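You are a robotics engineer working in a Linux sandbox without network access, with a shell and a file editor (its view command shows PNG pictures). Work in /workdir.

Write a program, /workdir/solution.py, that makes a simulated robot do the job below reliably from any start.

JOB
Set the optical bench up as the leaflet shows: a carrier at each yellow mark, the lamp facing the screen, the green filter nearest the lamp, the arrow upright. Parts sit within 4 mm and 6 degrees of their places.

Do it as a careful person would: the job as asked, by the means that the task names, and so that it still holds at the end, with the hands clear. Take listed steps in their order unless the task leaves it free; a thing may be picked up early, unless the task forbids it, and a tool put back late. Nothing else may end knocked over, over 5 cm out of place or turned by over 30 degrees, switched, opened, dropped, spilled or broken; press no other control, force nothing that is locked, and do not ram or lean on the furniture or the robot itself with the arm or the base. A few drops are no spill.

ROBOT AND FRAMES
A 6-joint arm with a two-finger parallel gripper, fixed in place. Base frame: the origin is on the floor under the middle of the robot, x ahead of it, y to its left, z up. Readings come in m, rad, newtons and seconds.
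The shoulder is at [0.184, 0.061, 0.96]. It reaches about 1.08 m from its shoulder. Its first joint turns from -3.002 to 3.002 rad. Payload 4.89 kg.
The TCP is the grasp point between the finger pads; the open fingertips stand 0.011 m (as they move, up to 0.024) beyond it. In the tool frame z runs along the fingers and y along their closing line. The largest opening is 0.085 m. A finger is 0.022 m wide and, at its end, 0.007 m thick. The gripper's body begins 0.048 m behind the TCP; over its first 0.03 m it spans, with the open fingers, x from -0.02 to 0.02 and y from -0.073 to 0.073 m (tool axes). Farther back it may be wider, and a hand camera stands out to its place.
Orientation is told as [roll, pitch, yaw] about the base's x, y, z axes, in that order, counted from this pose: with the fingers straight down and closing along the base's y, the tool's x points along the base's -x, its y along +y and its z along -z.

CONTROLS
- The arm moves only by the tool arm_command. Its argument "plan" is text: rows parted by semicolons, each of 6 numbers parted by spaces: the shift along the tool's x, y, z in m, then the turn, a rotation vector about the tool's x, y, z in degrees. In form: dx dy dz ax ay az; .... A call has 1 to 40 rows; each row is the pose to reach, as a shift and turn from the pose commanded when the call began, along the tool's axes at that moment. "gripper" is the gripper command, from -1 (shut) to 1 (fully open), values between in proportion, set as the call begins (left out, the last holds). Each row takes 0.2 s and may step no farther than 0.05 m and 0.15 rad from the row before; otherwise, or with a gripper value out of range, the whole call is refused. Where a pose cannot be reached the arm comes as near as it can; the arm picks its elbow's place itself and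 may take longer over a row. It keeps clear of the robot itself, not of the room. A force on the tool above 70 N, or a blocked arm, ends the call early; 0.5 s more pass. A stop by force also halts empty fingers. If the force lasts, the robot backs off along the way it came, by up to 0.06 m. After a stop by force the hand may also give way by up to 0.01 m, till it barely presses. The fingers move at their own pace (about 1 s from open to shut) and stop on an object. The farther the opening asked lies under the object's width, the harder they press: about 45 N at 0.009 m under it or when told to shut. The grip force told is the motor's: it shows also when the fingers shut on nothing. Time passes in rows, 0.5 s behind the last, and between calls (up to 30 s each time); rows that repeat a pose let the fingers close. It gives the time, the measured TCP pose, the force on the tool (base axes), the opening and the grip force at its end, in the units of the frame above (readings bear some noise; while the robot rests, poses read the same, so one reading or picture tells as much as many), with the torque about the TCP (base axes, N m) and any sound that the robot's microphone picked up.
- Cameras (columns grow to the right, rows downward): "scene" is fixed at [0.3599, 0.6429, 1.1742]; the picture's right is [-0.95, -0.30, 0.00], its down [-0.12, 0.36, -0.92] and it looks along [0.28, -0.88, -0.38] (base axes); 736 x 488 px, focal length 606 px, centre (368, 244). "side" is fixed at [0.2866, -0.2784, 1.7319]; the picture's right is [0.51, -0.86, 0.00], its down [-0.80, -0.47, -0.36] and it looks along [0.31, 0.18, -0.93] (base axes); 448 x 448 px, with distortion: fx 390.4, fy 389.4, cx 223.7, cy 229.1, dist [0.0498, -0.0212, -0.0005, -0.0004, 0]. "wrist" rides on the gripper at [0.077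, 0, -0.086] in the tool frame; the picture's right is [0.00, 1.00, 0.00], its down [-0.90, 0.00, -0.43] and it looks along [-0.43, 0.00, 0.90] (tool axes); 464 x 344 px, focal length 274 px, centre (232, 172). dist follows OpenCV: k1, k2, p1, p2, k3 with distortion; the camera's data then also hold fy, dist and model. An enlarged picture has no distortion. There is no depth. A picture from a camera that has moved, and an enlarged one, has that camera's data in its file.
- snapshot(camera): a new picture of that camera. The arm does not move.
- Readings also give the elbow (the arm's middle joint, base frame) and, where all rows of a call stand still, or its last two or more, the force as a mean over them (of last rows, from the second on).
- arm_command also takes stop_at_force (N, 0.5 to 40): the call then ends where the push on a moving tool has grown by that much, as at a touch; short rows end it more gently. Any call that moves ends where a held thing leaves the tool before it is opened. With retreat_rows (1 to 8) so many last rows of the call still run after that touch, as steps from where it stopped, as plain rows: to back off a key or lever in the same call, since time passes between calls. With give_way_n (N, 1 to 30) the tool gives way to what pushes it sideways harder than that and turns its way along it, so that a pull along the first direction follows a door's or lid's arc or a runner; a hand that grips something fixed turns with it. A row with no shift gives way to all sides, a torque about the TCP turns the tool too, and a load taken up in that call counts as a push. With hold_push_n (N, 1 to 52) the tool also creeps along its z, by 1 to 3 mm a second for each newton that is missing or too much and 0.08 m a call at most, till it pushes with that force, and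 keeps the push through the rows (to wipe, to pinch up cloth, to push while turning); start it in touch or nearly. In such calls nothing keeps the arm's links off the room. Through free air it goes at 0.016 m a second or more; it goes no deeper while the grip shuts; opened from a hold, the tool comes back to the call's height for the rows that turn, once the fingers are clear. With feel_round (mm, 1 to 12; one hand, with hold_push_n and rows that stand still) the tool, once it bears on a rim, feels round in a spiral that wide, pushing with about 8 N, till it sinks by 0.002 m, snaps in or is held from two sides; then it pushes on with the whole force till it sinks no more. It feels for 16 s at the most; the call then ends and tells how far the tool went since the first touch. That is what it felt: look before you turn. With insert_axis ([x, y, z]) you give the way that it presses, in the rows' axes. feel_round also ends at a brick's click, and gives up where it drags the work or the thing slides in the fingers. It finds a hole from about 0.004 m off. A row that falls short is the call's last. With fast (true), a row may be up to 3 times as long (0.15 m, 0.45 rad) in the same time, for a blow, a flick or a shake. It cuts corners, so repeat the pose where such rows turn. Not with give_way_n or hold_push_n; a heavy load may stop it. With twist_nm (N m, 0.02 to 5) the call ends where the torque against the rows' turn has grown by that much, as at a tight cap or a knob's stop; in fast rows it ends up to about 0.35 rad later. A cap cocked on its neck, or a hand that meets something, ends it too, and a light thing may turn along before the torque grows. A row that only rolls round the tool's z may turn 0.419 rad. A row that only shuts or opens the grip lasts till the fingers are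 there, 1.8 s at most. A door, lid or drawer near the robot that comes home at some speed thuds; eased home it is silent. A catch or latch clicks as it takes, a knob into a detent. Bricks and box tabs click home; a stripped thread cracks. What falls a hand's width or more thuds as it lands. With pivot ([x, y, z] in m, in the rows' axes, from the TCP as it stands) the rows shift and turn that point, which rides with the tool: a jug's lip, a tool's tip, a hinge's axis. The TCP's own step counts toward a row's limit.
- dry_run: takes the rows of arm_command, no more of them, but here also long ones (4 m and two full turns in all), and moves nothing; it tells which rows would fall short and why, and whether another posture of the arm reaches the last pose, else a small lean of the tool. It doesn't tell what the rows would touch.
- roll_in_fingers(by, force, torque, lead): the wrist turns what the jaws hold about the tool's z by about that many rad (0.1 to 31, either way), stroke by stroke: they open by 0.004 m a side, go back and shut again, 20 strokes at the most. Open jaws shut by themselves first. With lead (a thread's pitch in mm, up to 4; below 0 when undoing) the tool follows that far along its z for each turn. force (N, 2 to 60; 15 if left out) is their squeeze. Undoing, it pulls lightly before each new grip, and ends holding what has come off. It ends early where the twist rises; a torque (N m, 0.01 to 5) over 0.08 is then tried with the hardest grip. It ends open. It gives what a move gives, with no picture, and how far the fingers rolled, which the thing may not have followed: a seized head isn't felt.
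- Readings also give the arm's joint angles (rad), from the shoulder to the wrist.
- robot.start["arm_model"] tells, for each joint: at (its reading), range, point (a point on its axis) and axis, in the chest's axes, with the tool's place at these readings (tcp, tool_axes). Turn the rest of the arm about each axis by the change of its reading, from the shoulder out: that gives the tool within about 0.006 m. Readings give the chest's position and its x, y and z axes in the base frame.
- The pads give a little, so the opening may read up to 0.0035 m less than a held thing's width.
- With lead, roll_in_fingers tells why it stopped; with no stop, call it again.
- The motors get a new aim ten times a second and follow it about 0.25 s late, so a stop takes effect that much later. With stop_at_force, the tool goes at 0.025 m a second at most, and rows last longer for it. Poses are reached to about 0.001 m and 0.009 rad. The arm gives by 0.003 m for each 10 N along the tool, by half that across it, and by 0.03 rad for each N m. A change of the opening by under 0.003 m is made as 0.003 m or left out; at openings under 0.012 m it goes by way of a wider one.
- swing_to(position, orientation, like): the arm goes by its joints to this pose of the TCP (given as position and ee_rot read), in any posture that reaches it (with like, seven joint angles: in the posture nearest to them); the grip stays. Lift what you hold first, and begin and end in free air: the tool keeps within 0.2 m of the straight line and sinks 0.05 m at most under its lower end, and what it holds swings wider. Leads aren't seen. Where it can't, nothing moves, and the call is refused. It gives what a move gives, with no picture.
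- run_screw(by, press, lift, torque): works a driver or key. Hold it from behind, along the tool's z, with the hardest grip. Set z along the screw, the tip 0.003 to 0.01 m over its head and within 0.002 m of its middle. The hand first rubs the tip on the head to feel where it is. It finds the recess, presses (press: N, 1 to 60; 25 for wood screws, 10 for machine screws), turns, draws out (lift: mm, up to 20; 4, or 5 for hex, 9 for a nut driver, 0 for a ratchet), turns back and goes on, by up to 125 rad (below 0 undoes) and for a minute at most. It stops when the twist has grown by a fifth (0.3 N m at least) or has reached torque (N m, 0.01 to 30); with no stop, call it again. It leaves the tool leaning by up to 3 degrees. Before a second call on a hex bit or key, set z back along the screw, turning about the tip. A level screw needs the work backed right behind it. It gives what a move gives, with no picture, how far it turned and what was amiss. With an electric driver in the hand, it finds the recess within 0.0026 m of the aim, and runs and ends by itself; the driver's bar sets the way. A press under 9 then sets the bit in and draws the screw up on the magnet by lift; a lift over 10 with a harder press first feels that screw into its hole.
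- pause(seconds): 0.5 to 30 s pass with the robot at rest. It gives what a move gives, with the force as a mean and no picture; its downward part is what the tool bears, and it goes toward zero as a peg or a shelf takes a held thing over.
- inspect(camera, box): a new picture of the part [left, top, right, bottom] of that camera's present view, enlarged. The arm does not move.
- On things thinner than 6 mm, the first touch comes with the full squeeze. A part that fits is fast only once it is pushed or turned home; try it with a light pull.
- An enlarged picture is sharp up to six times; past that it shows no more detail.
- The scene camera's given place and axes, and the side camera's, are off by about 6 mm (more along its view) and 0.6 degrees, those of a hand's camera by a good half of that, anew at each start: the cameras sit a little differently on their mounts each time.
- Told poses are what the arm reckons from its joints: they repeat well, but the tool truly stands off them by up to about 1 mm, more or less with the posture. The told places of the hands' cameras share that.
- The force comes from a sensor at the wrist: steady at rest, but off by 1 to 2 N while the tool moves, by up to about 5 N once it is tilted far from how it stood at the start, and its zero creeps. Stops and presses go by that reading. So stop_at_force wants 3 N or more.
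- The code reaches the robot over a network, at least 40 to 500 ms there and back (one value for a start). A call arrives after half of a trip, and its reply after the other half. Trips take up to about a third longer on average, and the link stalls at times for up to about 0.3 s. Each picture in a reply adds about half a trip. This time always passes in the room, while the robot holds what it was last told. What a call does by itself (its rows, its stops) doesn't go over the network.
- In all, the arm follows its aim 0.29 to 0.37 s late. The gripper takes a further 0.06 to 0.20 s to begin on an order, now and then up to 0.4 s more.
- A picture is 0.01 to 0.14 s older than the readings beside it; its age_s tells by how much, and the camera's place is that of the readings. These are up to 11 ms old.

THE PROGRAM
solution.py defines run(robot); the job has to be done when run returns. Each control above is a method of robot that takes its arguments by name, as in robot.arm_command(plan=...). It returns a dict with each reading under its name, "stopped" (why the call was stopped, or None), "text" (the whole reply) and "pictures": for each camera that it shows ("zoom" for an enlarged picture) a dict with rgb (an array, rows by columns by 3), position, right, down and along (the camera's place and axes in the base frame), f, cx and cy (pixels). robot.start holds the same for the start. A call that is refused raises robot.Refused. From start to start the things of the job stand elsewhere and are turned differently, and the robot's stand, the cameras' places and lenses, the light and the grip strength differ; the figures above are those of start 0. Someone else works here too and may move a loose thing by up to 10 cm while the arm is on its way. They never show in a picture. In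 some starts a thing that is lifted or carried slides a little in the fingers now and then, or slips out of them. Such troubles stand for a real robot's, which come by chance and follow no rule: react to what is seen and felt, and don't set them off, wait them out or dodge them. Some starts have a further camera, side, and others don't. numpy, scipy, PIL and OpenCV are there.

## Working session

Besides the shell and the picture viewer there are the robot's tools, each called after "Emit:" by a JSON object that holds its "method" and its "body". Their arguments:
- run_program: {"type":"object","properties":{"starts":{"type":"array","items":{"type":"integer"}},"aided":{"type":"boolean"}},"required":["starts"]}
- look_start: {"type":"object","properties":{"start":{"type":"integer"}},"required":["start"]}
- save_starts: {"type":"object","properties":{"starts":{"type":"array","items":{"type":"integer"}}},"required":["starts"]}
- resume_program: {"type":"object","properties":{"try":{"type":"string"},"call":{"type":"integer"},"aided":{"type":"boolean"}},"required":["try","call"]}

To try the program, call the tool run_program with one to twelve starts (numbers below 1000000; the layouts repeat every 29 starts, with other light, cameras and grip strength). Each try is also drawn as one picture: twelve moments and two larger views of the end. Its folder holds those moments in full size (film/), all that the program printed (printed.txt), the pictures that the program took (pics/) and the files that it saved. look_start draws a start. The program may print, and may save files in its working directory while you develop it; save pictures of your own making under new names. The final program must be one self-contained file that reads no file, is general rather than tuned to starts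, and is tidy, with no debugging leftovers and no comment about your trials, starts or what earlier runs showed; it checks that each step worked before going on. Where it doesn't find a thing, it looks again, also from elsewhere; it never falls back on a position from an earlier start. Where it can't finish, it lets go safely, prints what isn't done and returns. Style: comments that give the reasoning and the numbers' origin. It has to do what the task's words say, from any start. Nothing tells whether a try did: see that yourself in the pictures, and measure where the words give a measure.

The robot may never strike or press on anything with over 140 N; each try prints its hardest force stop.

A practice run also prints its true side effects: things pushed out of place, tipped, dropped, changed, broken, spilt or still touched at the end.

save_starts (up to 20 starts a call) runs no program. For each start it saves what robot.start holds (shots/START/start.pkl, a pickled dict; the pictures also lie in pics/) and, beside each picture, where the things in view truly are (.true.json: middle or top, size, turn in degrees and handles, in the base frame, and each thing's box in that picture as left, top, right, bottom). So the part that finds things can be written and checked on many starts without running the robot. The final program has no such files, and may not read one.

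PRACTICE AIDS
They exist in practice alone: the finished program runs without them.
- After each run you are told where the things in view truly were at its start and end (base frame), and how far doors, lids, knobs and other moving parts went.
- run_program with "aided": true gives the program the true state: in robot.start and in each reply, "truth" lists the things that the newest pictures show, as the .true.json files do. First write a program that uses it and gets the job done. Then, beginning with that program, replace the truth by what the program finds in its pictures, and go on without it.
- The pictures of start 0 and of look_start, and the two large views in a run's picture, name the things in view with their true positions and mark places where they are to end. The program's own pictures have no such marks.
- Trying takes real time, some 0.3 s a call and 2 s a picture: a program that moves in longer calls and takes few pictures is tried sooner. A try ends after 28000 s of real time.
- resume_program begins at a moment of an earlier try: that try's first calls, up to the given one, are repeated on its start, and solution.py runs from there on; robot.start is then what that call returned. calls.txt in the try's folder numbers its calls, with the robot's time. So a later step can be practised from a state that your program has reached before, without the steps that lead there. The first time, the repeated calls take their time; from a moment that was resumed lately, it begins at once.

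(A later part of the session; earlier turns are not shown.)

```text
start 41: the program ran to its end; ended at 82 s after 39 calls; force stops 0; side effects: none; picture: runs/009_start41/film.png
truly, at the start (base frame, m): bench rail middle [0.757, -0.137, 0.757], turned -90.0 degrees; rail carrier middle [0.637, -0.115, 0.762], turned -91.0 degrees; rail carrier middle [0.625, -0.184, 0.762], turned -156.0 degrees; rail carrier middle [0.633, -0.267, 0.762], turned 37.0 degrees; rail carrier middle [0.615, -0.339, 0.762], turned -145.0 degrees; rail carrier middle [0.813, -0.53, 0.762], turned -124.0 degrees; single frame middle [0.855, 0.152, 0.784], turned -90.0 degrees; bench lamp middle [0.96, 0.15, 0.756], turned -1.0 degrees; mounted lens middle [0.855, -0.03, 0.791], turned -90.0 degrees; wide frame middle [0.655, 0.108, 0.784], turned -104.0 degrees; double frame middle [0.756, 0.252, 0.754], turned -71.0 degrees; arrow target middle [0.88, -0.156, 0.771], turned -91.0 degrees; picture screen middle [0.878, -0.251, 0.773], turned -91.0 degrees; aperture plate middle [0.877, -0.346, 0.771], turned -91.0 degrees; colour filter middle [0.878, -0.426, 0.771], turned -91.0 degrees; post holder middle [0.641, 0.054, 0.752], turned -104.0 degrees
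truly, at the end (base frame, m): bench rail middle [0.757, -0.137, 0.757], turned -90.0 degrees; rail carrier middle [0.637, -0.115, 0.762], turned -91.0 degrees; rail carrier middle [0.625, -0.184, 0.762], turned -156.0 degrees; rail carrier middle [0.633, -0.267, 0.762], turned 37.0 degrees; rail carrier middle [0.615, -0.339, 0.762], turned -145.0 degrees; rail carrier middle [0.813, -0.53, 0.762], turned -124.0 degrees; single frame middle [0.855, 0.152, 0.784], turned -90.0 degrees; bench lamp middle [0.96, 0.15, 0.756], turned -1.0 degrees; mounted lens middle [0.855, -0.03, 0.791], turned -90.0 degrees; wide frame middle [0.655, 0.108, 0.784], turned -104.0 degrees; double frame middle [0.756, 0.252, 0.754], turned -71.0 degrees; arrow target middle [0.88, -0.156, 0.771], turned -91.0 degrees; picture screen middle [0.878, -0.251, 0.773], turned -91.0 degrees; aperture plate middle [0.877, -0.346, 0.771], turned -91.0 degrees; colour filter middle [0.878, -0.426, 0.771], turned -91.0 degrees; post holder middle [0.855, 0.06, 0.752], turned -90.0 degrees

lamp -50 45 [ 0.   0.5 -0.4 -0.8 -4.2 -1.4]
lamp 50 45 [ 0.5 -0.1  0.1  0.8  1.8  1.4]
{'stopped': None, 'text': 'every row is in reach', 'every row is in reach': '', 'truth': [{'name': 'bench rail', 'centre': [0.757, -0.137, 0.757], 'size': [0.51, 0.1, 0.034], 'yaw': -90.0, 'tilt': 0, 'foot_top_z': [0.74, 0.774]}, {'name': 'rail carrier', 'centre': [0.637, -0.115, 0.762], 'size': [0.036, 0.04, 0.044], 'yaw': -91.0, 'tilt': 0, 'foot_top_z': [0.74, 0.784]}, {'name': 'rail carrier', 'centre': [0.625, -0.184, 0.762], 'size': [0.036, 0.04, 0.044], 'yaw': -156.0, 'tilt': 0, 'foot_top_z': [0.74, 0.784]}, {'name': 'rail carrier', 'centre': [0.633, -0.267, 0.762], 'size': [0.036, 0.04, 0.044], 'yaw': 37.0, 'tilt': 0, 'foot_top_z':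 [0.74, 0.784]}, {'name': 'rail carrier', 'centre': [0.615, -0.339, 0.762], 'size': [0.036, 0.04, 0.044], 'yaw': -145.0, 'tilt': 0, 'foot_top_z': [0.74, 0.784]}, {'name': 'rail carrier', 'centre': [0.813, -0.53, 0.762], 'size': [0.036, 0.04, 0.044], 'yaw': -124.0, 'tilt': 0, 'foot_top_z': [0.74, 0.784]}, {'name': 'single frame', 'centre': [0.855, 0.152, 0.784], 'size': [0.059, 0.012, 0.078], 'yaw': -90.0, 'tilt': 0, 'foot_top_z': [0.745, 0.823]}, {'name': 'bench lamp', 'centre': [0.96, 0.15, 0.756], 'size': [0.045, 0.062, 0.088], 'yaw': -1.0, 'tilt': 74, 'foot_top_z': [0.722, 0.791]}, {'name': 'mounted lens', 'centre': [0.855, -0.03, 0.791], 'size': [0.056, 0.012, 0.093], 'yaw': -90.0, 'tilt': 0, 'foot_top_z': [0.745, 0.838]}, {'name': 'wide frame', 'centre': [0.655, 0.108, 0.784], 'size': [0.089, 0.012, 0.078], 'yaw': -104.0, 'tilt': 0, 'foot_top_z': [0.745, 0.823]}, {'name': 'double frame', 'centre': [0.756, 0.252, 0.754], 'size': [0.059, 0.028, 0.078], 'yaw': -71.0, 'tilt': 90, 'foot_top_z': [0.74, 0.768]}, {'name': 'arrow target', 'centre': [0.88, -0.156, 0.771], 'size': [0.05, 0.003, 0.056], 'yaw': -91.0, 'tilt': 2, 'foot_top_z': [0.743, 0.799]}, {'name': 'picture screen', 'centre': [0.878, -0.251, 0.773], 'size': [0.08, 0.003, 0.06], 'yaw': -91.0, 'tilt': 2, 'foot_top_z': [0.743, 0.803]}, {'name': 'aperture plate', 'centre': [0.877, -0.346, 0.771], 'size': [0.05, 0.003, 0.056], 'yaw': -91.0, 'tilt': 2, 'foot_top_z': [0.743, 0.799]}, {'name': 'colour filter', 'centre': [0.878, -0.426, 0.771], 'size': [0.05, 0.003, 0.056], 'yaw': -91.0, 'tilt': 2, 'foot_top_z': [0.743, 0.799]}, {'name': 'post holder', 'centre': [0.855, 0.06, 0.752], 'size': [0.25, 0.056, 0.024], 'yaw': -90.0, 'tilt': 0, 'foot_top_z': [0.74, 0.764]}], 'pictures': {}}

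start 15: the program ran to its end; ended at 69 s after 37 calls; force stops 0; side effects: none; picture: runs/009_start15/film.png
truly, at the start (base frame, m): bench rail middle [0.651, -0.162, 0.757], turned -89.0 degrees; rail carrier middle [0.53, -0.207, 0.762], turned 25.0 degrees; rail carrier middle [0.539, -0.278, 0.762], turned -119.0 degrees; rail carrier middle [0.473, -0.397, 0.762], turned -38.0 degrees; rail carrier middle [0.52, -0.466, 0.762], turned 49.0 degrees; rail carrier middle [0.666, -0.499, 0.762], turned -107.0 degrees; single frame middle [0.755, 0.102, 0.784], turned -90.0 degrees; bench lamp middle [0.823, -0.02, 0.758], turned 19.0 degrees; mounted lens middle [0.755, -0.08, 0.791], turned -90.0 degrees; wide frame middle [0.478, 0.135, 0.784], turned -84.0 degrees; double frame middle [0.483, -0.105, 0.754], turned 110.0 degrees; arrow target middle [0.833, -0.184, 0.771], turned -101.0 degrees; picture screen middle [0.814, -0.277, 0.773], turned -101.0 degrees; aperture plate middle [0.796, -0.37, 0.771], turned -101.0 degrees; colour filter middle [0.781, -0.449, 0.771], turned -101.0 degrees; post holder middle [0.484, 0.08, 0.752], turned -84.0 degrees
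truly, at the end (base frame, m): bench rail middle [0.651, -0.162, 0.757], turned -89.0 degrees; rail carrier middle [0.53, -0.207, 0.762], turned 25.0 degrees; rail carrier middle [0.539, -0.278, 0.762], turned -119.0 degrees; rail carrier middle [0.473, -0.397, 0.762], turned -38.0 degrees; rail carrier middle [0.52, -0.466, 0.762], turned 49.0 degrees; rail carrier middle [0.666, -0.499, 0.762], turned -107.0 degrees; single frame middle [0.755, 0.102, 0.784], turned -90.0 degrees; bench lamp middle [0.823, -0.02, 0.758], turned 19.0 degrees; mounted lens middle [0.755, -0.08, 0.791], turned -90.0 degrees; wide frame middle [0.478, 0.135, 0.784], turned -84.0 degrees; double frame middle [0.483, -0.105, 0.754], turned 110.0 degrees; arrow target middle [0.833, -0.184, 0.771], turned -101.0 degrees; picture screen middle [0.814, -0.277, 0.773], turned -101.0 degrees; aperture plate middle [0.796, -0.37, 0.771], turned -101.0 degrees; colour filter middle [0.781, -0.449, 0.771], turned -101.0 degrees; post holder middle [0.755, 0.01, 0.752], turned -90.0 degrees
mp -50 45 [-0.8  0.2  0.1 -3.3 -3.2  2.9]
lamp 50 45 [ 0.   0.8 -0.  -1.2  1.8  1.4]
{'stopped': None, 'text': 'every row is in reach', 'every row is in reach': '', 'truth': [{'name': 'bench rail', 'centre': [0.651, -0.162, 0.757], 'size': [0.51, 0.1, 0.034], 'yaw': -89.0, 'tilt': 0, 'foot_top_z': [0.74, 0.774]}, {'name': 'rail carrier', 'centre': [0.53, -0.207, 0.762], 'size': [0.036, 0.04, 0.044], 'yaw': 25.0, 'tilt': 0, 'foot_top_z': [0.74, 0.784]}, {'name': 'rail carrier', 'centre': [0.539, -0.278, 0.762], 'size': [0.036, 0.04, 0.044], 'yaw': -119.0, 'tilt': 0, 'foot_top_z': [0.74, 0.784]}, {'name': 'rail carrier', 'centre': [0.473, -0.397, 0.762], 'size': [0.036, 0.04, 0.044], 'yaw': -38.0, 'tilt': 0, 'foot_top_z':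 [0.74, 0.784]}, {'name': 'rail carrier', 'centre': [0.52, -0.466, 0.762], 'size': [0.036, 0.04, 0.044], 'yaw': 49.0, 'tilt': 0, 'foot_top_z': [0.74, 0.784]}, {'name': 'rail carrier', 'centre': [0.666, -0.499, 0.762], 'size': [0.036, 0.04, 0.044], 'yaw': -107.0, 'tilt': 0, 'foot_top_z': [0.74, 0.784]}, {'name': 'single frame', 'centre': [0.755, 0.102, 0.784], 'size': [0.059, 0.012, 0.078], 'yaw': -90.0, 'tilt': 0, 'foot_top_z': [0.745, 0.823]}, {'name': 'bench lamp', 'centre': [0.823, -0.02, 0.758], 'size': [0.045, 0.062, 0.088], 'yaw': 19.0, 'tilt': 81, 'foot_top_z': [0.728, 0.788]}, {'name': 'mounted lens', 'centre': [0.755, -0.08, 0.791], 'size': [0.056, 0.012, 0.093], 'yaw': -90.0, 'tilt': 0, 'foot_top_z': [0.745, 0.838]}, {'name': 'wide frame', 'centre': [0.478, 0.135, 0.784], 'size': [0.089, 0.012, 0.078], 'yaw': -84.0, 'tilt': 0, 'foot_top_z': [0.745, 0.823]}, {'name': 'double frame', 'centre': [0.483, -0.105, 0.754], 'size': [0.059, 0.028, 0.078], 'yaw': 110.0, 'tilt': 90, 'foot_top_z': [0.74, 0.768]}, {'name': 'arrow target', 'centre': [0.833, -0.184, 0.771], 'size': [0.05, 0.003, 0.056], 'yaw': -101.0, 'tilt': 2, 'foot_top_z': [0.743, 0.799]}, {'name': 'picture screen', 'centre': [0.814, -0.277, 0.773], 'size': [0.08, 0.003, 0.06], 'yaw': -101.0, 'tilt': 2, 'foot_top_z': [0.743, 0.803]}, {'name': 'aperture plate', 'centre': [0.796, -0.37, 0.771], 'size': [0.05, 0.003, 0.056], 'yaw': -101.0, 'tilt': 2, 'foot_top_z': [0.743, 0.799]}, {'name': 'colour filter', 'centre': [0.781, -0.449, 0.771], 'size': [0.05, 0.003, 0.056], 'yaw': -101.0, 'tilt': 2, 'foot_top_z': [0.743, 0.799]}, {'name': 'post holder', 'centre': [0.755, 0.01, 0.752], 'size': [0.25, 0.056, 0.024], 'yaw': -90.0, 'tilt': 0, 'foot_top_z': [0.74, 0.764]}], 'pictures': {}}

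start 46: the program ran to its end; ended at 78 s after 37 calls; force stops 0; side effects: none; picture: runs/009_start46/film.png
truly, at the start (base frame, m): bench rail middle [0.644, -0.177, 0.757], turned -92.0 degrees; rail carrier middle [0.548, -0.199, 0.762], turned 17.0 degrees; rail carrier middle [0.487, -0.268, 0.762], turned -176.0 degrees; rail carrier middle [0.499, -0.35, 0.762], turned -132.0 degrees; rail carrier middle [0.513, -0.457, 0.762], turned 115.0 degrees; rail carrier middle [0.599, -0.488, 0.762], turned 9.0 degrees; single frame middle [0.761, 0.12, 0.784], turned -93.0 degrees; bench lamp middle [0.817, 0.026, 0.765], turned -179.0 degrees; mounted lens middle [0.753, -0.062, 0.791], turned -93.0 degrees; wide frame middle [0.528, 0.051, 0.784], turned -84.0 degrees; double frame middle [0.444, 0.108, 0.754], turned -40.0 degrees; arrow target middle [0.775, -0.261, 0.771], turned -93.0 degrees; picture screen middle [0.769, -0.356, 0.773], turned -93.0 degrees; aperture plate middle [0.763, -0.451, 0.771], turned -93.0 degrees; colour filter middle [0.76, -0.531, 0.771], turned -93.0 degrees; post holder middle [0.534, -0.005, 0.752], turned -84.0 degrees
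truly, at the end (base frame, m): bench rail middle [0.644, -0.177, 0.757], turned -92.0 degrees; rail carrier middle [0.548, -0.199, 0.762], turned 17.0 degrees; rail carrier middle [0.487, -0.268, 0.762], turned -176.0 degrees; rail carrier middle [0.499, -0.35, 0.762], turned -132.0 degrees; rail carrier middle [0.513, -0.457, 0.762], turned 115.0 degrees; rail carrier middle [0.599, -0.488, 0.762], turned 9.0 degrees; single frame middle [0.761, 0.12, 0.784], turned -93.0 degrees; bench lamp middle [0.817, 0.026, 0.765], turned -179.0 degrees; mounted lens middle [0.753, -0.062, 0.791], turned -93.0 degrees; wide frame middle [0.528, 0.051, 0.784], turned -84.0 degrees; double frame middle [0.444, 0.108, 0.754], turned -40.0 degrees; arrow target middle [0.775, -0.261, 0.771], turned -93.0 degrees; picture screen middle [0.769, -0.356, 0.773], turned -93.0 degrees; aperture plate middle [0.763, -0.451, 0.771], turned -93.0 degrees; colour filter middle [0.76, -0.531, 0.771], turned -93.0 degrees; post holder middle [0.757, 0.028, 0.752], turned -93.0 degrees
lamp -50 45 [-0.6  0.3 -0.2  1.2 -2.2  2. ]
lamp 50 45 [ 1.   0.1 -0.2 -4.2 -0.2  1.4]
{'stopped': None, 'text': 'every row is in reach', 'every row is in reach': '', 'truth': [{'name': 'bench rail', 'centre': [0.644, -0.177, 0.757], 'size': [0.51, 0.1, 0.034], 'yaw': -92.0, 'tilt': 0, 'foot_top_z': [0.74, 0.774]}, {'name': 'rail carrier', 'centre': [0.548, -0.199, 0.762], 'size': [0.036, 0.04, 0.044], 'yaw': 17.0, 'tilt': 0, 'foot_top_z': [0.74, 0.784]}, {'name': 'rail carrier', 'centre': [0.487, -0.268, 0.762], 'size': [0.036, 0.04, 0.044], 'yaw': -176.0, 'tilt': 0, 'foot_top_z': [0.74, 0.784]}, {'name': 'rail carrier', 'centre': [0.499, -0.35, 0.762], 'size': [0.036, 0.04, 0.044], 'yaw': -132.0, 'tilt': 0, 'foot_top_z':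 [0.74, 0.784]}, {'name': 'rail carrier', 'centre': [0.513, -0.457, 0.762], 'size': [0.036, 0.04, 0.044], 'yaw': 115.0, 'tilt': 0, 'foot_top_z': [0.74, 0.784]}, {'name': 'rail carrier', 'centre': [0.599, -0.488, 0.762], 'size': [0.036, 0.04, 0.044], 'yaw': 9.0, 'tilt': 0, 'foot_top_z': [0.74, 0.784]}, {'name': 'single frame', 'centre': [0.761, 0.12, 0.784], 'size': [0.059, 0.012, 0.078], 'yaw': -93.0, 'tilt': 0, 'foot_top_z': [0.745, 0.823]}, {'name': 'bench lamp', 'centre': [0.817, 0.026, 0.765], 'size': [0.045, 0.062, 0.088], 'yaw': -179.0, 'tilt': 99, 'foot_top_z': [0.735, 0.795]}, {'name': 'mounted lens', 'centre': [0.753, -0.062, 0.791], 'size': [0.056, 0.012, 0.093], 'yaw': -93.0, 'tilt': 0, 'foot_top_z': [0.745, 0.838]}, {'name': 'wide frame', 'centre': [0.528, 0.051, 0.784], 'size': [0.089, 0.012, 0.078], 'yaw': -84.0, 'tilt': 0, 'foot_top_z': [0.745, 0.823]}, {'name': 'double frame', 'centre': [0.444, 0.108, 0.754], 'size': [0.059, 0.028, 0.078], 'yaw': -40.0, 'tilt': 90, 'foot_top_z': [0.74, 0.768]}, {'name': 'arrow target', 'centre': [0.775, -0.261, 0.771], 'size': [0.05, 0.003, 0.056], 'yaw': -93.0, 'tilt': 2, 'foot_top_z': [0.743, 0.799]}, {'name': 'picture screen', 'centre': [0.769, -0.356, 0.773], 'size': [0.08, 0.003, 0.06], 'yaw': -93.0, 'tilt': 2, 'foot_top_z': [0.743, 0.803]}, {'name': 'aperture plate', 'centre': [0.763, -0.451, 0.771], 'size': [0.05, 0.003, 0.056], 'yaw': -93.0, 'tilt': 2, 'foot_top_z': [0.743, 0.799]}, {'name': 'colour filter', 'centre': [0.76, -0.531, 0.771], 'size': [0.05, 0.003, 0.056], 'yaw': -93.0, 'tilt': 2, 'foot_top_z': [0.743, 0.799]}, {'name': 'post holder', 'centre': [0.757, 0.028, 0.752], 'size': [0.25, 0.056, 0.024], 'yaw': -93.0, 'tilt': 0, 'foot_top_z': [0.74, 0.764]}], 'pictures': {}}

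start 23: the program ran to its end; ended at 74 s after 39 calls; force stops 0; side effects: none; picture: runs/009_start23/film.png
truly, at the start (base frame, m): bench rail middle [0.801, -0.22, 0.757], turned -89.0 degrees; rail carrier middle [0.676, -0.27, 0.762], turned -155.0 degrees; rail carrier middle [0.663, -0.363, 0.762], turned -79.0 degrees; rail carrier middle [0.654, -0.426, 0.762], turned -119.0 degrees; rail carrier middle [0.636, -0.502, 0.762], turned -51.0 degrees; rail carrier middle [0.732, -0.55, 0.762], turned 62.0 degrees; single frame middle [0.911, 0.075, 0.784], turned -93.0 degrees; bench lamp middle [0.954, -0.036, 0.766], turned -159.0 degrees; mounted lens middle [0.902, -0.107, 0.791], turned -93.0 degrees; wide frame middle [0.688, -0.056, 0.784], turned -112.0 degrees; double frame middle [0.681, 0.09, 0.754], turned -165.0 degrees; arrow target middle [0.914, -0.266, 0.771], turned -84.0 degrees; picture screen middle [0.925, -0.36, 0.773], turned -84.0 degrees; aperture plate middle [0.935, -0.454, 0.771], turned -84.0 degrees; colour filter middle [0.945, -0.534, 0.771], turned -84.0 degrees; post holder middle [0.667, -0.108, 0.752], turned -112.0 degrees
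truly, at the end (base frame, m): bench rail middle [0.801, -0.22, 0.757], turned -89.0 degrees; rail carrier middle [0.676, -0.27, 0.762], turned -155.0 degrees; rail carrier middle [0.663, -0.363, 0.762], turned -79.0 degrees; rail carrier middle [0.654, -0.426, 0.762], turned -119.0 degrees; rail carrier middle [0.636, -0.502, 0.762], turned -51.0 degrees; rail carrier middle [0.732, -0.55, 0.762], turned 62.0 degrees; single frame middle [0.911, 0.075, 0.784], turned -93.0 degrees; bench lamp middle [0.954, -0.036, 0.766], turned -159.0 degrees; mounted lens middle [0.902, -0.107, 0.791], turned -93.0 degrees; wide frame middle [0.688, -0.056, 0.784], turned -112.0 degrees; double frame middle [0.681, 0.09, 0.754], turned -165.0 degrees; arrow target middle [0.914, -0.266, 0.771], turned -84.0 degrees; picture screen middle [0.925, -0.36, 0.773], turned -84.0 degrees; aperture plate middle [0.935, -0.454, 0.771], turned -84.0 degrees; colour filter middle [0.945, -0.534, 0.771], turned -84.0 degrees; post holder middle [0.907, -0.017, 0.752], turned -93.0 degrees
50 45 [-0.3  0.8  0.5  0.7 -7.2  1.2]
lamp 50 45 [ 0.9 -0.3  0.2 -5.2  1.8  3.2]
{'stopped': None, 'text': 'every row is in reach', 'every row is in reach': '', 'truth': [{'name': 'bench rail', 'centre': [0.801, -0.22, 0.757], 'size': [0.51, 0.1, 0.034], 'yaw': -89.0, 'tilt': 0, 'foot_top_z': [0.74, 0.774]}, {'name': 'rail carrier', 'centre': [0.676, -0.27, 0.762], 'size': [0.036, 0.04, 0.044], 'yaw': -155.0, 'tilt': 0, 'foot_top_z': [0.74, 0.784]}, {'name': 'rail carrier', 'centre': [0.663, -0.363, 0.762], 'size': [0.036, 0.04, 0.044], 'yaw': -79.0, 'tilt': 0, 'foot_top_z': [0.74, 0.784]}, {'name': 'rail carrier', 'centre': [0.654, -0.426, 0.762], 'size': [0.036, 0.04, 0.044], 'yaw': -119.0, 'tilt': 0, 'foot_top_z':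 [0.74, 0.784]}, {'name': 'rail carrier', 'centre': [0.636, -0.502, 0.762], 'size': [0.036, 0.04, 0.044], 'yaw': -51.0, 'tilt': 0, 'foot_top_z': [0.74, 0.784]}, {'name': 'rail carrier', 'centre': [0.732, -0.55, 0.762], 'size': [0.036, 0.04, 0.044], 'yaw': 62.0, 'tilt': 0, 'foot_top_z': [0.74, 0.784]}, {'name': 'single frame', 'centre': [0.911, 0.075, 0.784], 'size': [0.059, 0.012, 0.078], 'yaw': -93.0, 'tilt': 0, 'foot_top_z': [0.745, 0.823]}, {'name': 'bench lamp', 'centre': [0.954, -0.036, 0.766], 'size': [0.045, 0.062, 0.088], 'yaw': -159.0, 'tilt': 101, 'foot_top_z': [0.734, 0.797]}, {'name': 'mounted lens', 'centre': [0.902, -0.107, 0.791], 'size': [0.056, 0.012, 0.093], 'yaw': -93.0, 'tilt': 0, 'foot_top_z': [0.745, 0.838]}, {'name': 'wide frame', 'centre': [0.688, -0.056, 0.784], 'size': [0.089, 0.012, 0.078], 'yaw': -112.0, 'tilt': 0, 'foot_top_z': [0.745, 0.823]}, {'name': 'double frame', 'centre': [0.681, 0.09, 0.754], 'size': [0.059, 0.028, 0.078], 'yaw': -165.0, 'tilt': 90, 'foot_top_z': [0.74, 0.768]}, {'name': 'arrow target', 'centre': [0.914, -0.266, 0.771], 'size': [0.05, 0.003, 0.056], 'yaw': -84.0, 'tilt': 2, 'foot_top_z': [0.743, 0.799]}, {'name': 'picture screen', 'centre': [0.925, -0.36, 0.773], 'size': [0.08, 0.003, 0.06], 'yaw': -84.0, 'tilt': 2, 'foot_top_z': [0.743, 0.803]}, {'name': 'aperture plate', 'centre': [0.935, -0.454, 0.771], 'size': [0.05, 0.003, 0.056], 'yaw': -84.0, 'tilt': 2, 'foot_top_z': [0.743, 0.799]}, {'name': 'colour filter', 'centre': [0.945, -0.534, 0.771], 'size': [0.05, 0.003, 0.056], 'yaw': -84.0, 'tilt': 2, 'foot_top_z': [0.743, 0.799]}, {'name': 'post holder', 'centre': [0.907, -0.017, 0.752], 'size': [0.25, 0.056, 0.024], 'yaw': -93.0, 'tilt': 0, 'foot_top_z': [0.74, 0.764]}], 'pictures': {}}

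start 55: the program ran to its end; ended at 82 s after 39 calls; force stops 0; side effects: none; picture: runs/009_start55/film.png
truly, at the start (base frame, m): bench rail middle [0.782, -0.282, 0.757], turned 91.0 degrees; rail carrier middle [0.657, -0.185, 0.762], turned -156.0 degrees; rail carrier middle [0.632, -0.307, 0.762], turned 20.0 degrees; rail carrier middle [0.675, -0.37, 0.762], turned -87.0 degrees; rail carrier middle [0.614, -0.427, 0.762], turned -90.0 degrees; rail carrier middle [0.656, -0.494, 0.762], turned -148.0 degrees; single frame middle [0.886, 0.159, 0.784], turned -90.0 degrees; bench lamp middle [0.951, 0.071, 0.765], turned -174.0 degrees; mounted lens middle [0.886, -0.023, 0.791], turned -90.0 degrees; wide frame middle [0.62, 0.115, 0.784], turned -92.0 degrees; double frame middle [0.75, 0.138, 0.754], turned 82.0 degrees; arrow target middle [0.9, -0.282, 0.771], turned -93.0 degrees; picture screen middle [0.895, -0.377, 0.773], turned -93.0 degrees; aperture plate middle [0.891, -0.471, 0.771], turned -93.0 degrees; colour filter middle [0.888, -0.551, 0.771], turned -93.0 degrees; post holder middle [0.618, 0.059, 0.752], turned -92.0 degrees
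truly, at the end (base frame, m): bench rail middle [0.782, -0.282, 0.757], turned 91.0 degrees; rail carrier middle [0.657, -0.185, 0.762], turned -156.0 degrees; rail carrier middle [0.632, -0.307, 0.762], turned 20.0 degrees; rail carrier middle [0.675, -0.37, 0.762], turned -87.0 degrees; rail carrier middle [0.614, -0.427, 0.762], turned -90.0 degrees; rail carrier middle [0.656, -0.494, 0.762], turned -148.0 degrees; single frame middle [0.886, 0.159, 0.784], turned -90.0 degrees; bench lamp middle [0.951, 0.071, 0.765], turned -174.0 degrees; mounted lens middle [0.886, -0.023, 0.791], turned -90.0 degrees; wide frame middle [0.62, 0.115, 0.784], turned -92.0 degrees; double frame middle [0.75, 0.138, 0.754], turned 82.0 degrees; arrow target middle [0.9, -0.282, 0.771], turned -93.0 degrees; picture screen middle [0.895, -0.377, 0.773], turned -93.0 degrees; aperture plate middle [0.891, -0.471, 0.771], turned -93.0 degrees; colour filter middle [0.888, -0.551, 0.771], turned -93.0 degrees; post holder middle [0.886, 0.067, 0.752], turned -90.0 degrees
]
lamp -50 45 [-0.3  0.4 -0.1  6.2  4.8 -1.5]
lamp 50 45 [ 0.2 -0.2  0.5  6.3 -3.2 -4.6]
{'stopped': None, 'text': 'every row is in reach', 'every row is in reach': '', 'truth': [{'name': 'bench rail', 'centre': [0.782, -0.282, 0.757], 'size': [0.51, 0.1, 0.034], 'yaw': 91.0, 'tilt': 0, 'foot_top_z': [0.74, 0.774]}, {'name': 'rail carrier', 'centre': [0.657, -0.185, 0.762], 'size': [0.036, 0.04, 0.044], 'yaw': -156.0, 'tilt': 0, 'foot_top_z': [0.74, 0.784]}, {'name': 'rail carrier', 'centre': [0.632, -0.307, 0.762], 'size': [0.036, 0.04, 0.044], 'yaw': 20.0, 'tilt': 0, 'foot_top_z': [0.74, 0.784]}, {'name': 'rail carrier', 'centre': [0.675, -0.37, 0.762], 'size': [0.036, 0.04, 0.044], 'yaw': -87.0, 'tilt': 0, 'foot_top_z':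 [0.74, 0.784]}, {'name': 'rail carrier', 'centre': [0.614, -0.427, 0.762], 'size': [0.036, 0.04, 0.044], 'yaw': -90.0, 'tilt': 0, 'foot_top_z': [0.74, 0.784]}, {'name': 'rail carrier', 'centre': [0.656, -0.494, 0.762], 'size': [0.036, 0.04, 0.044], 'yaw': -148.0, 'tilt': 0, 'foot_top_z': [0.74, 0.784]}, {'name': 'single frame', 'centre': [0.886, 0.159, 0.784], 'size': [0.059, 0.012, 0.078], 'yaw': -90.0, 'tilt': 0, 'foot_top_z': [0.745, 0.823]}, {'name': 'bench lamp', 'centre': [0.951, 0.071, 0.765], 'size': [0.045, 0.062, 0.088], 'yaw': -174.0, 'tilt': 99, 'foot_top_z': [0.735, 0.795]}, {'name': 'mounted lens', 'centre': [0.886, -0.023, 0.791], 'size': [0.056, 0.012, 0.093], 'yaw': -90.0, 'tilt': 0, 'foot_top_z': [0.745, 0.838]}, {'name': 'wide frame', 'centre': [0.62, 0.115, 0.784], 'size': [0.089, 0.012, 0.078], 'yaw': -92.0, 'tilt': 0, 'foot_top_z': [0.745, 0.823]}, {'name': 'double frame', 'centre': [0.75, 0.138, 0.754], 'size': [0.059, 0.028, 0.078], 'yaw': 82.0, 'tilt': 90, 'foot_top_z': [0.74, 0.768]}, {'name': 'arrow target', 'centre': [0.9, -0.282, 0.771], 'size': [0.05, 0.003, 0.056], 'yaw': -93.0, 'tilt': 2, 'foot_top_z': [0.743, 0.799]}, {'name': 'picture screen', 'centre': [0.895, -0.377, 0.773], 'size': [0.08, 0.003, 0.06], 'yaw': -93.0, 'tilt': 2, 'foot_top_z': [0.743, 0.803]}, {'name': 'aperture plate', 'centre': [0.891, -0.471, 0.771], 'size': [0.05, 0.003, 0.056], 'yaw': -93.0, 'tilt': 2, 'foot_top_z': [0.743, 0.799]}, {'name': 'colour filter', 'centre': [0.888, -0.551, 0.771], 'size': [0.05, 0.003, 0.056], 'yaw': -93.0, 'tilt': 2, 'foot_top_z': [0.743, 0.799]}, {'name': 'post holder', 'centre': [0.886, 0.067, 0.752], 'size': [0.25, 0.056, 0.024], 'yaw': -90.0, 'tilt': 0, 'foot_top_z': [0.74, 0.764]}], 'pictures': {}}

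start 27: the program ran to its end; ended at 91 s after 39 calls; force stops 0; side effects: none; picture: runs/009_start27/film.png
truly, at the start (base frame, m): bench rail middle [0.698, -0.098, 0.757], turned -90.0 degrees; rail carrier middle [0.563, -0.144, 0.762], turned 27.0 degrees; rail carrier middle [0.597, -0.244, 0.762], turned -102.0 degrees; rail carrier middle [0.53, -0.301, 0.762], turned -149.0 degrees; rail carrier middle [0.639, -0.43, 0.762], turned -113.0 degrees; rail carrier middle [0.534, -0.536, 0.762], turned 161.0 degrees; single frame middle [0.8, 0.201, 0.784], turned -91.0 degrees; bench lamp middle [0.857, 0.057, 0.771], turned 135.0 degrees; mounted lens middle [0.796, 0.019, 0.791], turned -91.0 degrees; wide frame middle [0.59, 0.263, 0.784], turned -88.0 degrees; double frame middle [0.738, 0.283, 0.754], turned 89.0 degrees; arrow target middle [0.874, -0.101, 0.771], turned -99.0 degrees; picture screen middle [0.858, -0.195, 0.773], turned -99.0 degrees; aperture plate middle [0.843, -0.289, 0.771], turned -99.0 degrees; colour filter middle [0.832, -0.368, 0.771], turned -99.0 degrees; post holder middle [0.592, 0.207, 0.752], turned -88.0 degrees
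truly, at the end (base frame, m): bench rail middle [0.698, -0.098, 0.757], turned -90.0 degrees; rail carrier middle [0.563, -0.144, 0.762], turned 27.0 degrees; rail carrier middle [0.597, -0.244, 0.762], turned -102.0 degrees; rail carrier middle [0.53, -0.301, 0.762], turned -149.0 degrees; rail carrier middle [0.639, -0.43, 0.762], turned -113.0 degrees; rail carrier middle [0.534, -0.536, 0.762], turned 161.0 degrees; single frame middle [0.8, 0.201, 0.784], turned -91.0 degrees; bench lamp middle [0.857, 0.057, 0.771], turned 135.0 degrees; mounted lens middle [0.796, 0.019, 0.791], turned -91.0 degrees; wide frame middle [0.59, 0.263, 0.784], turned -88.0 degrees; double frame middle [0.738, 0.283, 0.754], turned 89.0 degrees; arrow target middle [0.874, -0.101, 0.771], turned -99.0 degrees; picture screen middle [0.858, -0.195, 0.773], turned -99.0 degrees; aperture plate middle [0.843, -0.289, 0.771], turned -99.0 degrees; colour filter middle [0.832, -0.368, 0.771], turned -99.0 degrees; post holder middle [0.798, 0.109, 0.752], turned -91.0 degrees
 ]
lamp -50 45 [ 0.1  0.5 -0.2 -4.8 -2.2 -1.4]
lamp 50 45 [ 0.3 -0.1 -0.2 -1.2  8.8  1.4]
{'stopped': None, 'text': 'every row is in reach', 'every row is in reach': '', 'truth': [{'name': 'bench rail', 'centre': [0.698, -0.098, 0.757], 'size': [0.51, 0.1, 0.034], 'yaw': -90.0, 'tilt': 0, 'foot_top_z': [0.74, 0.774]}, {'name': 'rail carrier', 'centre': [0.563, -0.144, 0.762], 'size': [0.036, 0.04, 0.044], 'yaw': 27.0, 'tilt': 0, 'foot_top_z': [0.74, 0.784]}, {'name': 'rail carrier', 'centre': [0.597, -0.244, 0.762], 'size': [0.036, 0.04, 0.044], 'yaw': -102.0, 'tilt': 0, 'foot_top_z': [0.74, 0.784]}, {'name': 'rail carrier', 'centre': [0.53, -0.301, 0.762], 'size': [0.036, 0.04, 0.044], 'yaw': -149.0, 'tilt': 0, 'foot_top_z':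 [0.74, 0.784]}, {'name': 'rail carrier', 'centre': [0.639, -0.43, 0.762], 'size': [0.036, 0.04, 0.044], 'yaw': -113.0, 'tilt': 0, 'foot_top_z': [0.74, 0.784]}, {'name': 'rail carrier', 'centre': [0.534, -0.536, 0.762], 'size': [0.036, 0.04, 0.044], 'yaw': 161.0, 'tilt': 0, 'foot_top_z': [0.74, 0.784]}, {'name': 'single frame', 'centre': [0.8, 0.201, 0.784], 'size': [0.059, 0.012, 0.078], 'yaw': -91.0, 'tilt': 0, 'foot_top_z': [0.745, 0.823]}, {'name': 'bench lamp', 'centre': [0.857, 0.057, 0.771], 'size': [0.045, 0.062, 0.088], 'yaw': 135.0, 'tilt': 90, 'foot_top_z': [0.74, 0.802]}, {'name': 'mounted lens', 'centre': [0.796, 0.019, 0.791], 'size': [0.056, 0.012, 0.093], 'yaw': -91.0, 'tilt': 0, 'foot_top_z': [0.745, 0.838]}, {'name': 'wide frame', 'centre': [0.59, 0.263, 0.784], 'size': [0.089, 0.012, 0.078], 'yaw': -88.0, 'tilt': 0, 'foot_top_z': [0.745, 0.823]}, {'name': 'double frame', 'centre': [0.738, 0.283, 0.754], 'size': [0.059, 0.028, 0.078], 'yaw': 89.0, 'tilt': 90, 'foot_top_z': [0.74, 0.768]}, {'name': 'arrow target', 'centre': [0.874, -0.101, 0.771], 'size': [0.05, 0.003, 0.056], 'yaw': -99.0, 'tilt': 2, 'foot_top_z': [0.743, 0.799]}, {'name': 'picture screen', 'centre': [0.858, -0.195, 0.773], 'size': [0.08, 0.003, 0.06], 'yaw': -99.0, 'tilt': 2, 'foot_top_z': [0.743, 0.803]}, {'name': 'aperture plate', 'centre': [0.843, -0.289, 0.771], 'size': [0.05, 0.003, 0.056], 'yaw': -99.0, 'tilt': 2, 'foot_top_z': [0.743, 0.799]}, {'name': 'colour filter', 'centre': [0.832, -0.368, 0.771], 'size': [0.05, 0.003, 0.056], 'yaw': -99.0, 'tilt': 2, 'foot_top_z': [0.743, 0.799]}, {'name': 'post holder', 'centre': [0.798, 0.109, 0.752], 'size': [0.25, 0.056, 0.024], 'yaw': -91.0, 'tilt': 0, 'foot_top_z': [0.74, 0.764]}], 'pictures': {}}

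start 48: the program ran to its end; ended at 84 s after 39 calls; force stops 0; side effects: none; picture: runs/009_start48/film.png
truly, at the start (base frame, m): bench rail middle [0.745, -0.025, 0.757], turned -91.0 degrees; rail carrier middle [0.643, -0.1, 0.762], turned 157.0 degrees; rail carrier middle [0.592, -0.023, 0.762], turned 164.0 degrees; rail carrier middle [0.582, -0.2, 0.762], turned 164.0 degrees; rail carrier middle [0.593, -0.323, 0.762], turned -84.0 degrees; rail carrier middle [0.68, -0.45, 0.762], turned -150.0 degrees; single frame middle [0.855, 0.252, 0.784], turned -90.0 degrees; bench lamp middle [0.927, 0.187, 0.756], turned -73.0 degrees; mounted lens middle [0.855, 0.07, 0.791], turned -90.0 degrees; wide frame middle [0.607, 0.276, 0.784], turned -102.0 degrees; double frame middle [0.615, 0.062, 0.754], turned 61.0 degrees; arrow target middle [0.921, -0.044, 0.771], turned -105.0 degrees; picture screen middle [0.896, -0.136, 0.773], turned -105.0 degrees; aperture plate middle [0.87, -0.228, 0.771], turned -105.0 degrees; colour filter middle [0.851, -0.305, 0.771], turned -105.0 degrees
truly, at the end (base frame, m): bench rail middle [0.745, -0.025, 0.757], turned -91.0 degrees; rail carrier middle [0.643, -0.1, 0.762], turned 157.0 degrees; rail carrier middle [0.592, -0.023, 0.762], turned 164.0 degrees; rail carrier middle [0.582, -0.2, 0.762], turned 164.0 degrees; rail carrier middle [0.593, -0.323, 0.762], turned -84.0 degrees; rail carrier middle [0.68, -0.45, 0.762], turned -150.0 degrees; single frame middle [0.855, 0.252, 0.784], turned -90.0 degrees; bench lamp middle [0.927, 0.187, 0.756], turned -73.0 degrees; mounted lens middle [0.855, 0.07, 0.791], turned -90.0 degrees; wide frame middle [0.607, 0.276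, 0.784], turned -102.0 degrees; double frame middle [0.615, 0.062, 0.754], turned 61.0 degrees; arrow target middle [0.921, -0.044, 0.771], turned -105.0 degrees; picture screen middle [0.896, -0.136, 0.773], turned -105.0 degrees; aperture plate middle [0.87, -0.228, 0.771], turned -105.0 degrees; colour filter middle [0.851, -0.305, 0.771], turned -105.0 degrees; post holder middle [0.855, 0.16, 0.752], turned -90.0 degrees
]
lamp -50 45 [-0.4 -0.6  0.2 -0.8  1.8 -1.4]
lamp 50 45 [-0.7  0.2 -0.3  3.8 -1.2 -0.3]
{'stopped': None, 'text': 'every row is in reach', 'every row is in reach': '', 'truth': [{'name': 'bench rail', 'centre': [0.745, -0.025, 0.757], 'size': [0.51, 0.1, 0.034], 'yaw': -91.0, 'tilt': 0, 'foot_top_z': [0.74, 0.774]}, {'name': 'rail carrier', 'centre': [0.643, -0.1, 0.762], 'size': [0.036, 0.04, 0.044], 'yaw': 157.0, 'tilt': 0, 'foot_top_z': [0.74, 0.784]}, {'name': 'rail carrier', 'centre': [0.592, -0.023, 0.762], 'size': [0.036, 0.04, 0.044], 'yaw': 164.0, 'tilt': 0, 'foot_top_z': [0.74, 0.784]}, {'name': 'rail carrier', 'centre': [0.582, -0.2, 0.762], 'size': [0.036, 0.04, 0.044], 'yaw': 164.0, 'tilt': 0, 'foot_top_z': [0.74, 0.784]}, {'name': 'rail carrier', 'centre': [0.593, -0.323, 0.762], 'size': [0.036, 0.04, 0.044], 'yaw': -84.0, 'tilt': 0, 'foot_top_z': [0.74, 0.784]}, {'name': 'rail carrier', 'centre': [0.68, -0.45, 0.762], 'size': [0.036, 0.04, 0.044], 'yaw': -150.0, 'tilt': 0, 'foot_top_z': [0.74, 0.784]}, {'name': 'single frame', 'centre': [0.855, 0.252, 0.784], 'size': [0.059, 0.012, 0.078], 'yaw': -90.0, 'tilt': 0, 'foot_top_z': [0.745, 0.823]}, {'name': 'bench lamp', 'centre': [0.927, 0.187, 0.756], 'size': [0.045, 0.062, 0.088], 'yaw': -73.0, 'tilt': 74, 'foot_top_z': [0.722, 0.791]}, {'name': 'mounted lens', 'centre': [0.855, 0.07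, 0.791], 'size': [0.056, 0.012, 0.093], 'yaw': -90.0, 'tilt': 0, 'foot_top_z': [0.745, 0.838]}, {'name': 'wide frame', 'centre': [0.607, 0.276, 0.784], 'size': [0.089, 0.012, 0.078], 'yaw': -102.0, 'tilt': 0, 'foot_top_z': [0.745, 0.823]}, {'name': 'double frame', 'centre': [0.615, 0.062, 0.754], 'size': [0.059, 0.028, 0.078], 'yaw': 61.0, 'tilt': 90, 'foot_top_z': [0.74, 0.768]}, {'name': 'arrow target', 'centre': [0.921, -0.044, 0.771], 'size': [0.05, 0.003, 0.056], 'yaw': -105.0, 'tilt': 2, 'foot_top_z': [0.743, 0.799]}, {'name': 'picture screen', 'centre': [0.896, -0.136, 0.773], 'size': [0.08, 0.003, 0.06], 'yaw': -105.0, 'tilt': 2, 'foot_top_z': [0.743, 0.803]}, {'name': 'aperture plate', 'centre': [0.87, -0.228, 0.771], 'size': [0.05, 0.003, 0.056], 'yaw': -105.0, 'tilt': 2, 'foot_top_z': [0.743, 0.799]}, {'name': 'colour filter', 'centre': [0.851, -0.305, 0.771], 'size': [0.05, 0.003, 0.056], 'yaw': -105.0, 'tilt': 2, 'foot_top_z': [0.743, 0.799]}, {'name': 'post holder', 'centre': [0.855, 0.16, 0.752], 'size': [0.25, 0.056, 0.024], 'yaw': -90.0, 'tilt': 0, 'foot_top_z': [0.74, 0.764]}], 'pictures': {}}
```

```bash
cd /workdir; ls runs; tail -3 runs/009_start0/printed.txt
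```

```text
002_start1
004_start0
005_start0
006_start0
007_start0
008_start0
009_start0
009_start15
009_start2
009_start23
009_start27
009_start30
009_start33
009_start41
009_start46
009_start48
009_start55
009_start6
lamp -50 45 [-0.4  0.3  0.3 -3.3  4.8 -5.8]
lamp 50 45 [-0.4  1.  -0.8  7.8 -2.2 -2. ]
{'stopped': None, 'text': 'every row is in reach', 'every row is in reach': '', 'truth': [{'name': 'bench rail', 'centre': [0.686, -0.149, 0.757], 'size': [0.51, 0.1, 0.034], 'yaw': -90.0, 'tilt': 0, 'foot_top_z': [0.74, 0.774]}, {'name': 'rail carrier', 'centre': [0.525, -0.127, 0.762], 'size': [0.036, 0.04, 0.044], 'yaw': 75.0, 'tilt': 0, 'foot_top_z': [0.74, 0.784]}, {'name': 'rail carrier', 'centre': [0.56, -0.24, 0.762], 'size': [0.036, 0.04, 0.044], 'yaw': 59.0, 'tilt': 0, 'foot_top_z': [0.74, 0.784]}, {'name': 'rail carrier', 'centre': [0.515, -0.306, 0.762], 'size': [0.036, 0.04, 0.044], 'yaw': -92.0, 'tilt': 0, 'foot_top_z': [0.74, 0.784]}, {'name': 'rail carrier', 'centre': [0.572, -0.379, 0.762], 'size': [0.036, 0.04, 0.044], 'yaw': -99.0, 'tilt': 0, 'foot_top_z': [0.74, 0.784]}, {'name': 'rail carrier', 'centre': [0.587, -0.51, 0.762], 'size': [0.036, 0.04, 0.044], 'yaw': -163.0, 'tilt': 0, 'foot_top_z': [0.74, 0.784]}, {'name': 'single frame', 'centre': [0.805, 0.152, 0.784], 'size': [0.059, 0.012, 0.078], 'yaw': -90.0, 'tilt': 0, 'foot_top_z': [0.745, 0.823]}, {'name': 'bench lamp', 'centre': [0.879, -0.007, 0.756], 'size': [0.045, 0.062, 0.088], 'yaw': 12.0, 'tilt': 74, 'foot_top_z': [0.722, 0.791]}, {'name': 'mounted lens', 'centre': [0.805, -0.03, 0.791], 'size': [0.056, 0.012, 0.093], 'yaw': -90.0, 'tilt': 0, 'foot_top_z': [0.745, 0.838]}, {'name': 'wide frame', 'centre': [0.524, 0.104, 0.784], 'size': [0.089, 0.012, 0.078], 'yaw': -89.0, 'tilt': 0, 'foot_top_z':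 [0.745, 0.823]}, {'name': 'double frame', 'centre': [0.646, 0.174, 0.754], 'size': [0.059, 0.028, 0.078], 'yaw': 21.0, 'tilt': 90, 'foot_top_z': [0.74, 0.768]}, {'name': 'arrow target', 'centre': [0.845, -0.188, 0.771], 'size': [0.05, 0.003, 0.056], 'yaw': -95.0, 'tilt': 2, 'foot_top_z': [0.743, 0.799]}, {'name': 'picture screen', 'centre': [0.836, -0.283, 0.773], 'size': [0.08, 0.003, 0.06], 'yaw': -95.0, 'tilt': 2, 'foot_top_z': [0.743, 0.803]}, {'name': 'aperture plate', 'centre': [0.828, -0.377, 0.771], 'size': [0.05, 0.003, 0.056], 'yaw': -95.0, 'tilt': 2, 'foot_top_z': [0.743, 0.799]}, {'name': 'colour filter', 'centre': [0.822, -0.457, 0.771], 'size': [0.05, 0.003, 0.056], 'yaw': -95.0, 'tilt': 2, 'foot_top_z': [0.743, 0.799]}, {'name': 'post holder', 'centre': [0.805, 0.06, 0.752], 'size': [0.25, 0.056, 0.024], 'yaw': -90.0, 'tilt': 0, 'foot_top_z': [0.74, 0.764]}], 'pictures': {}}
```

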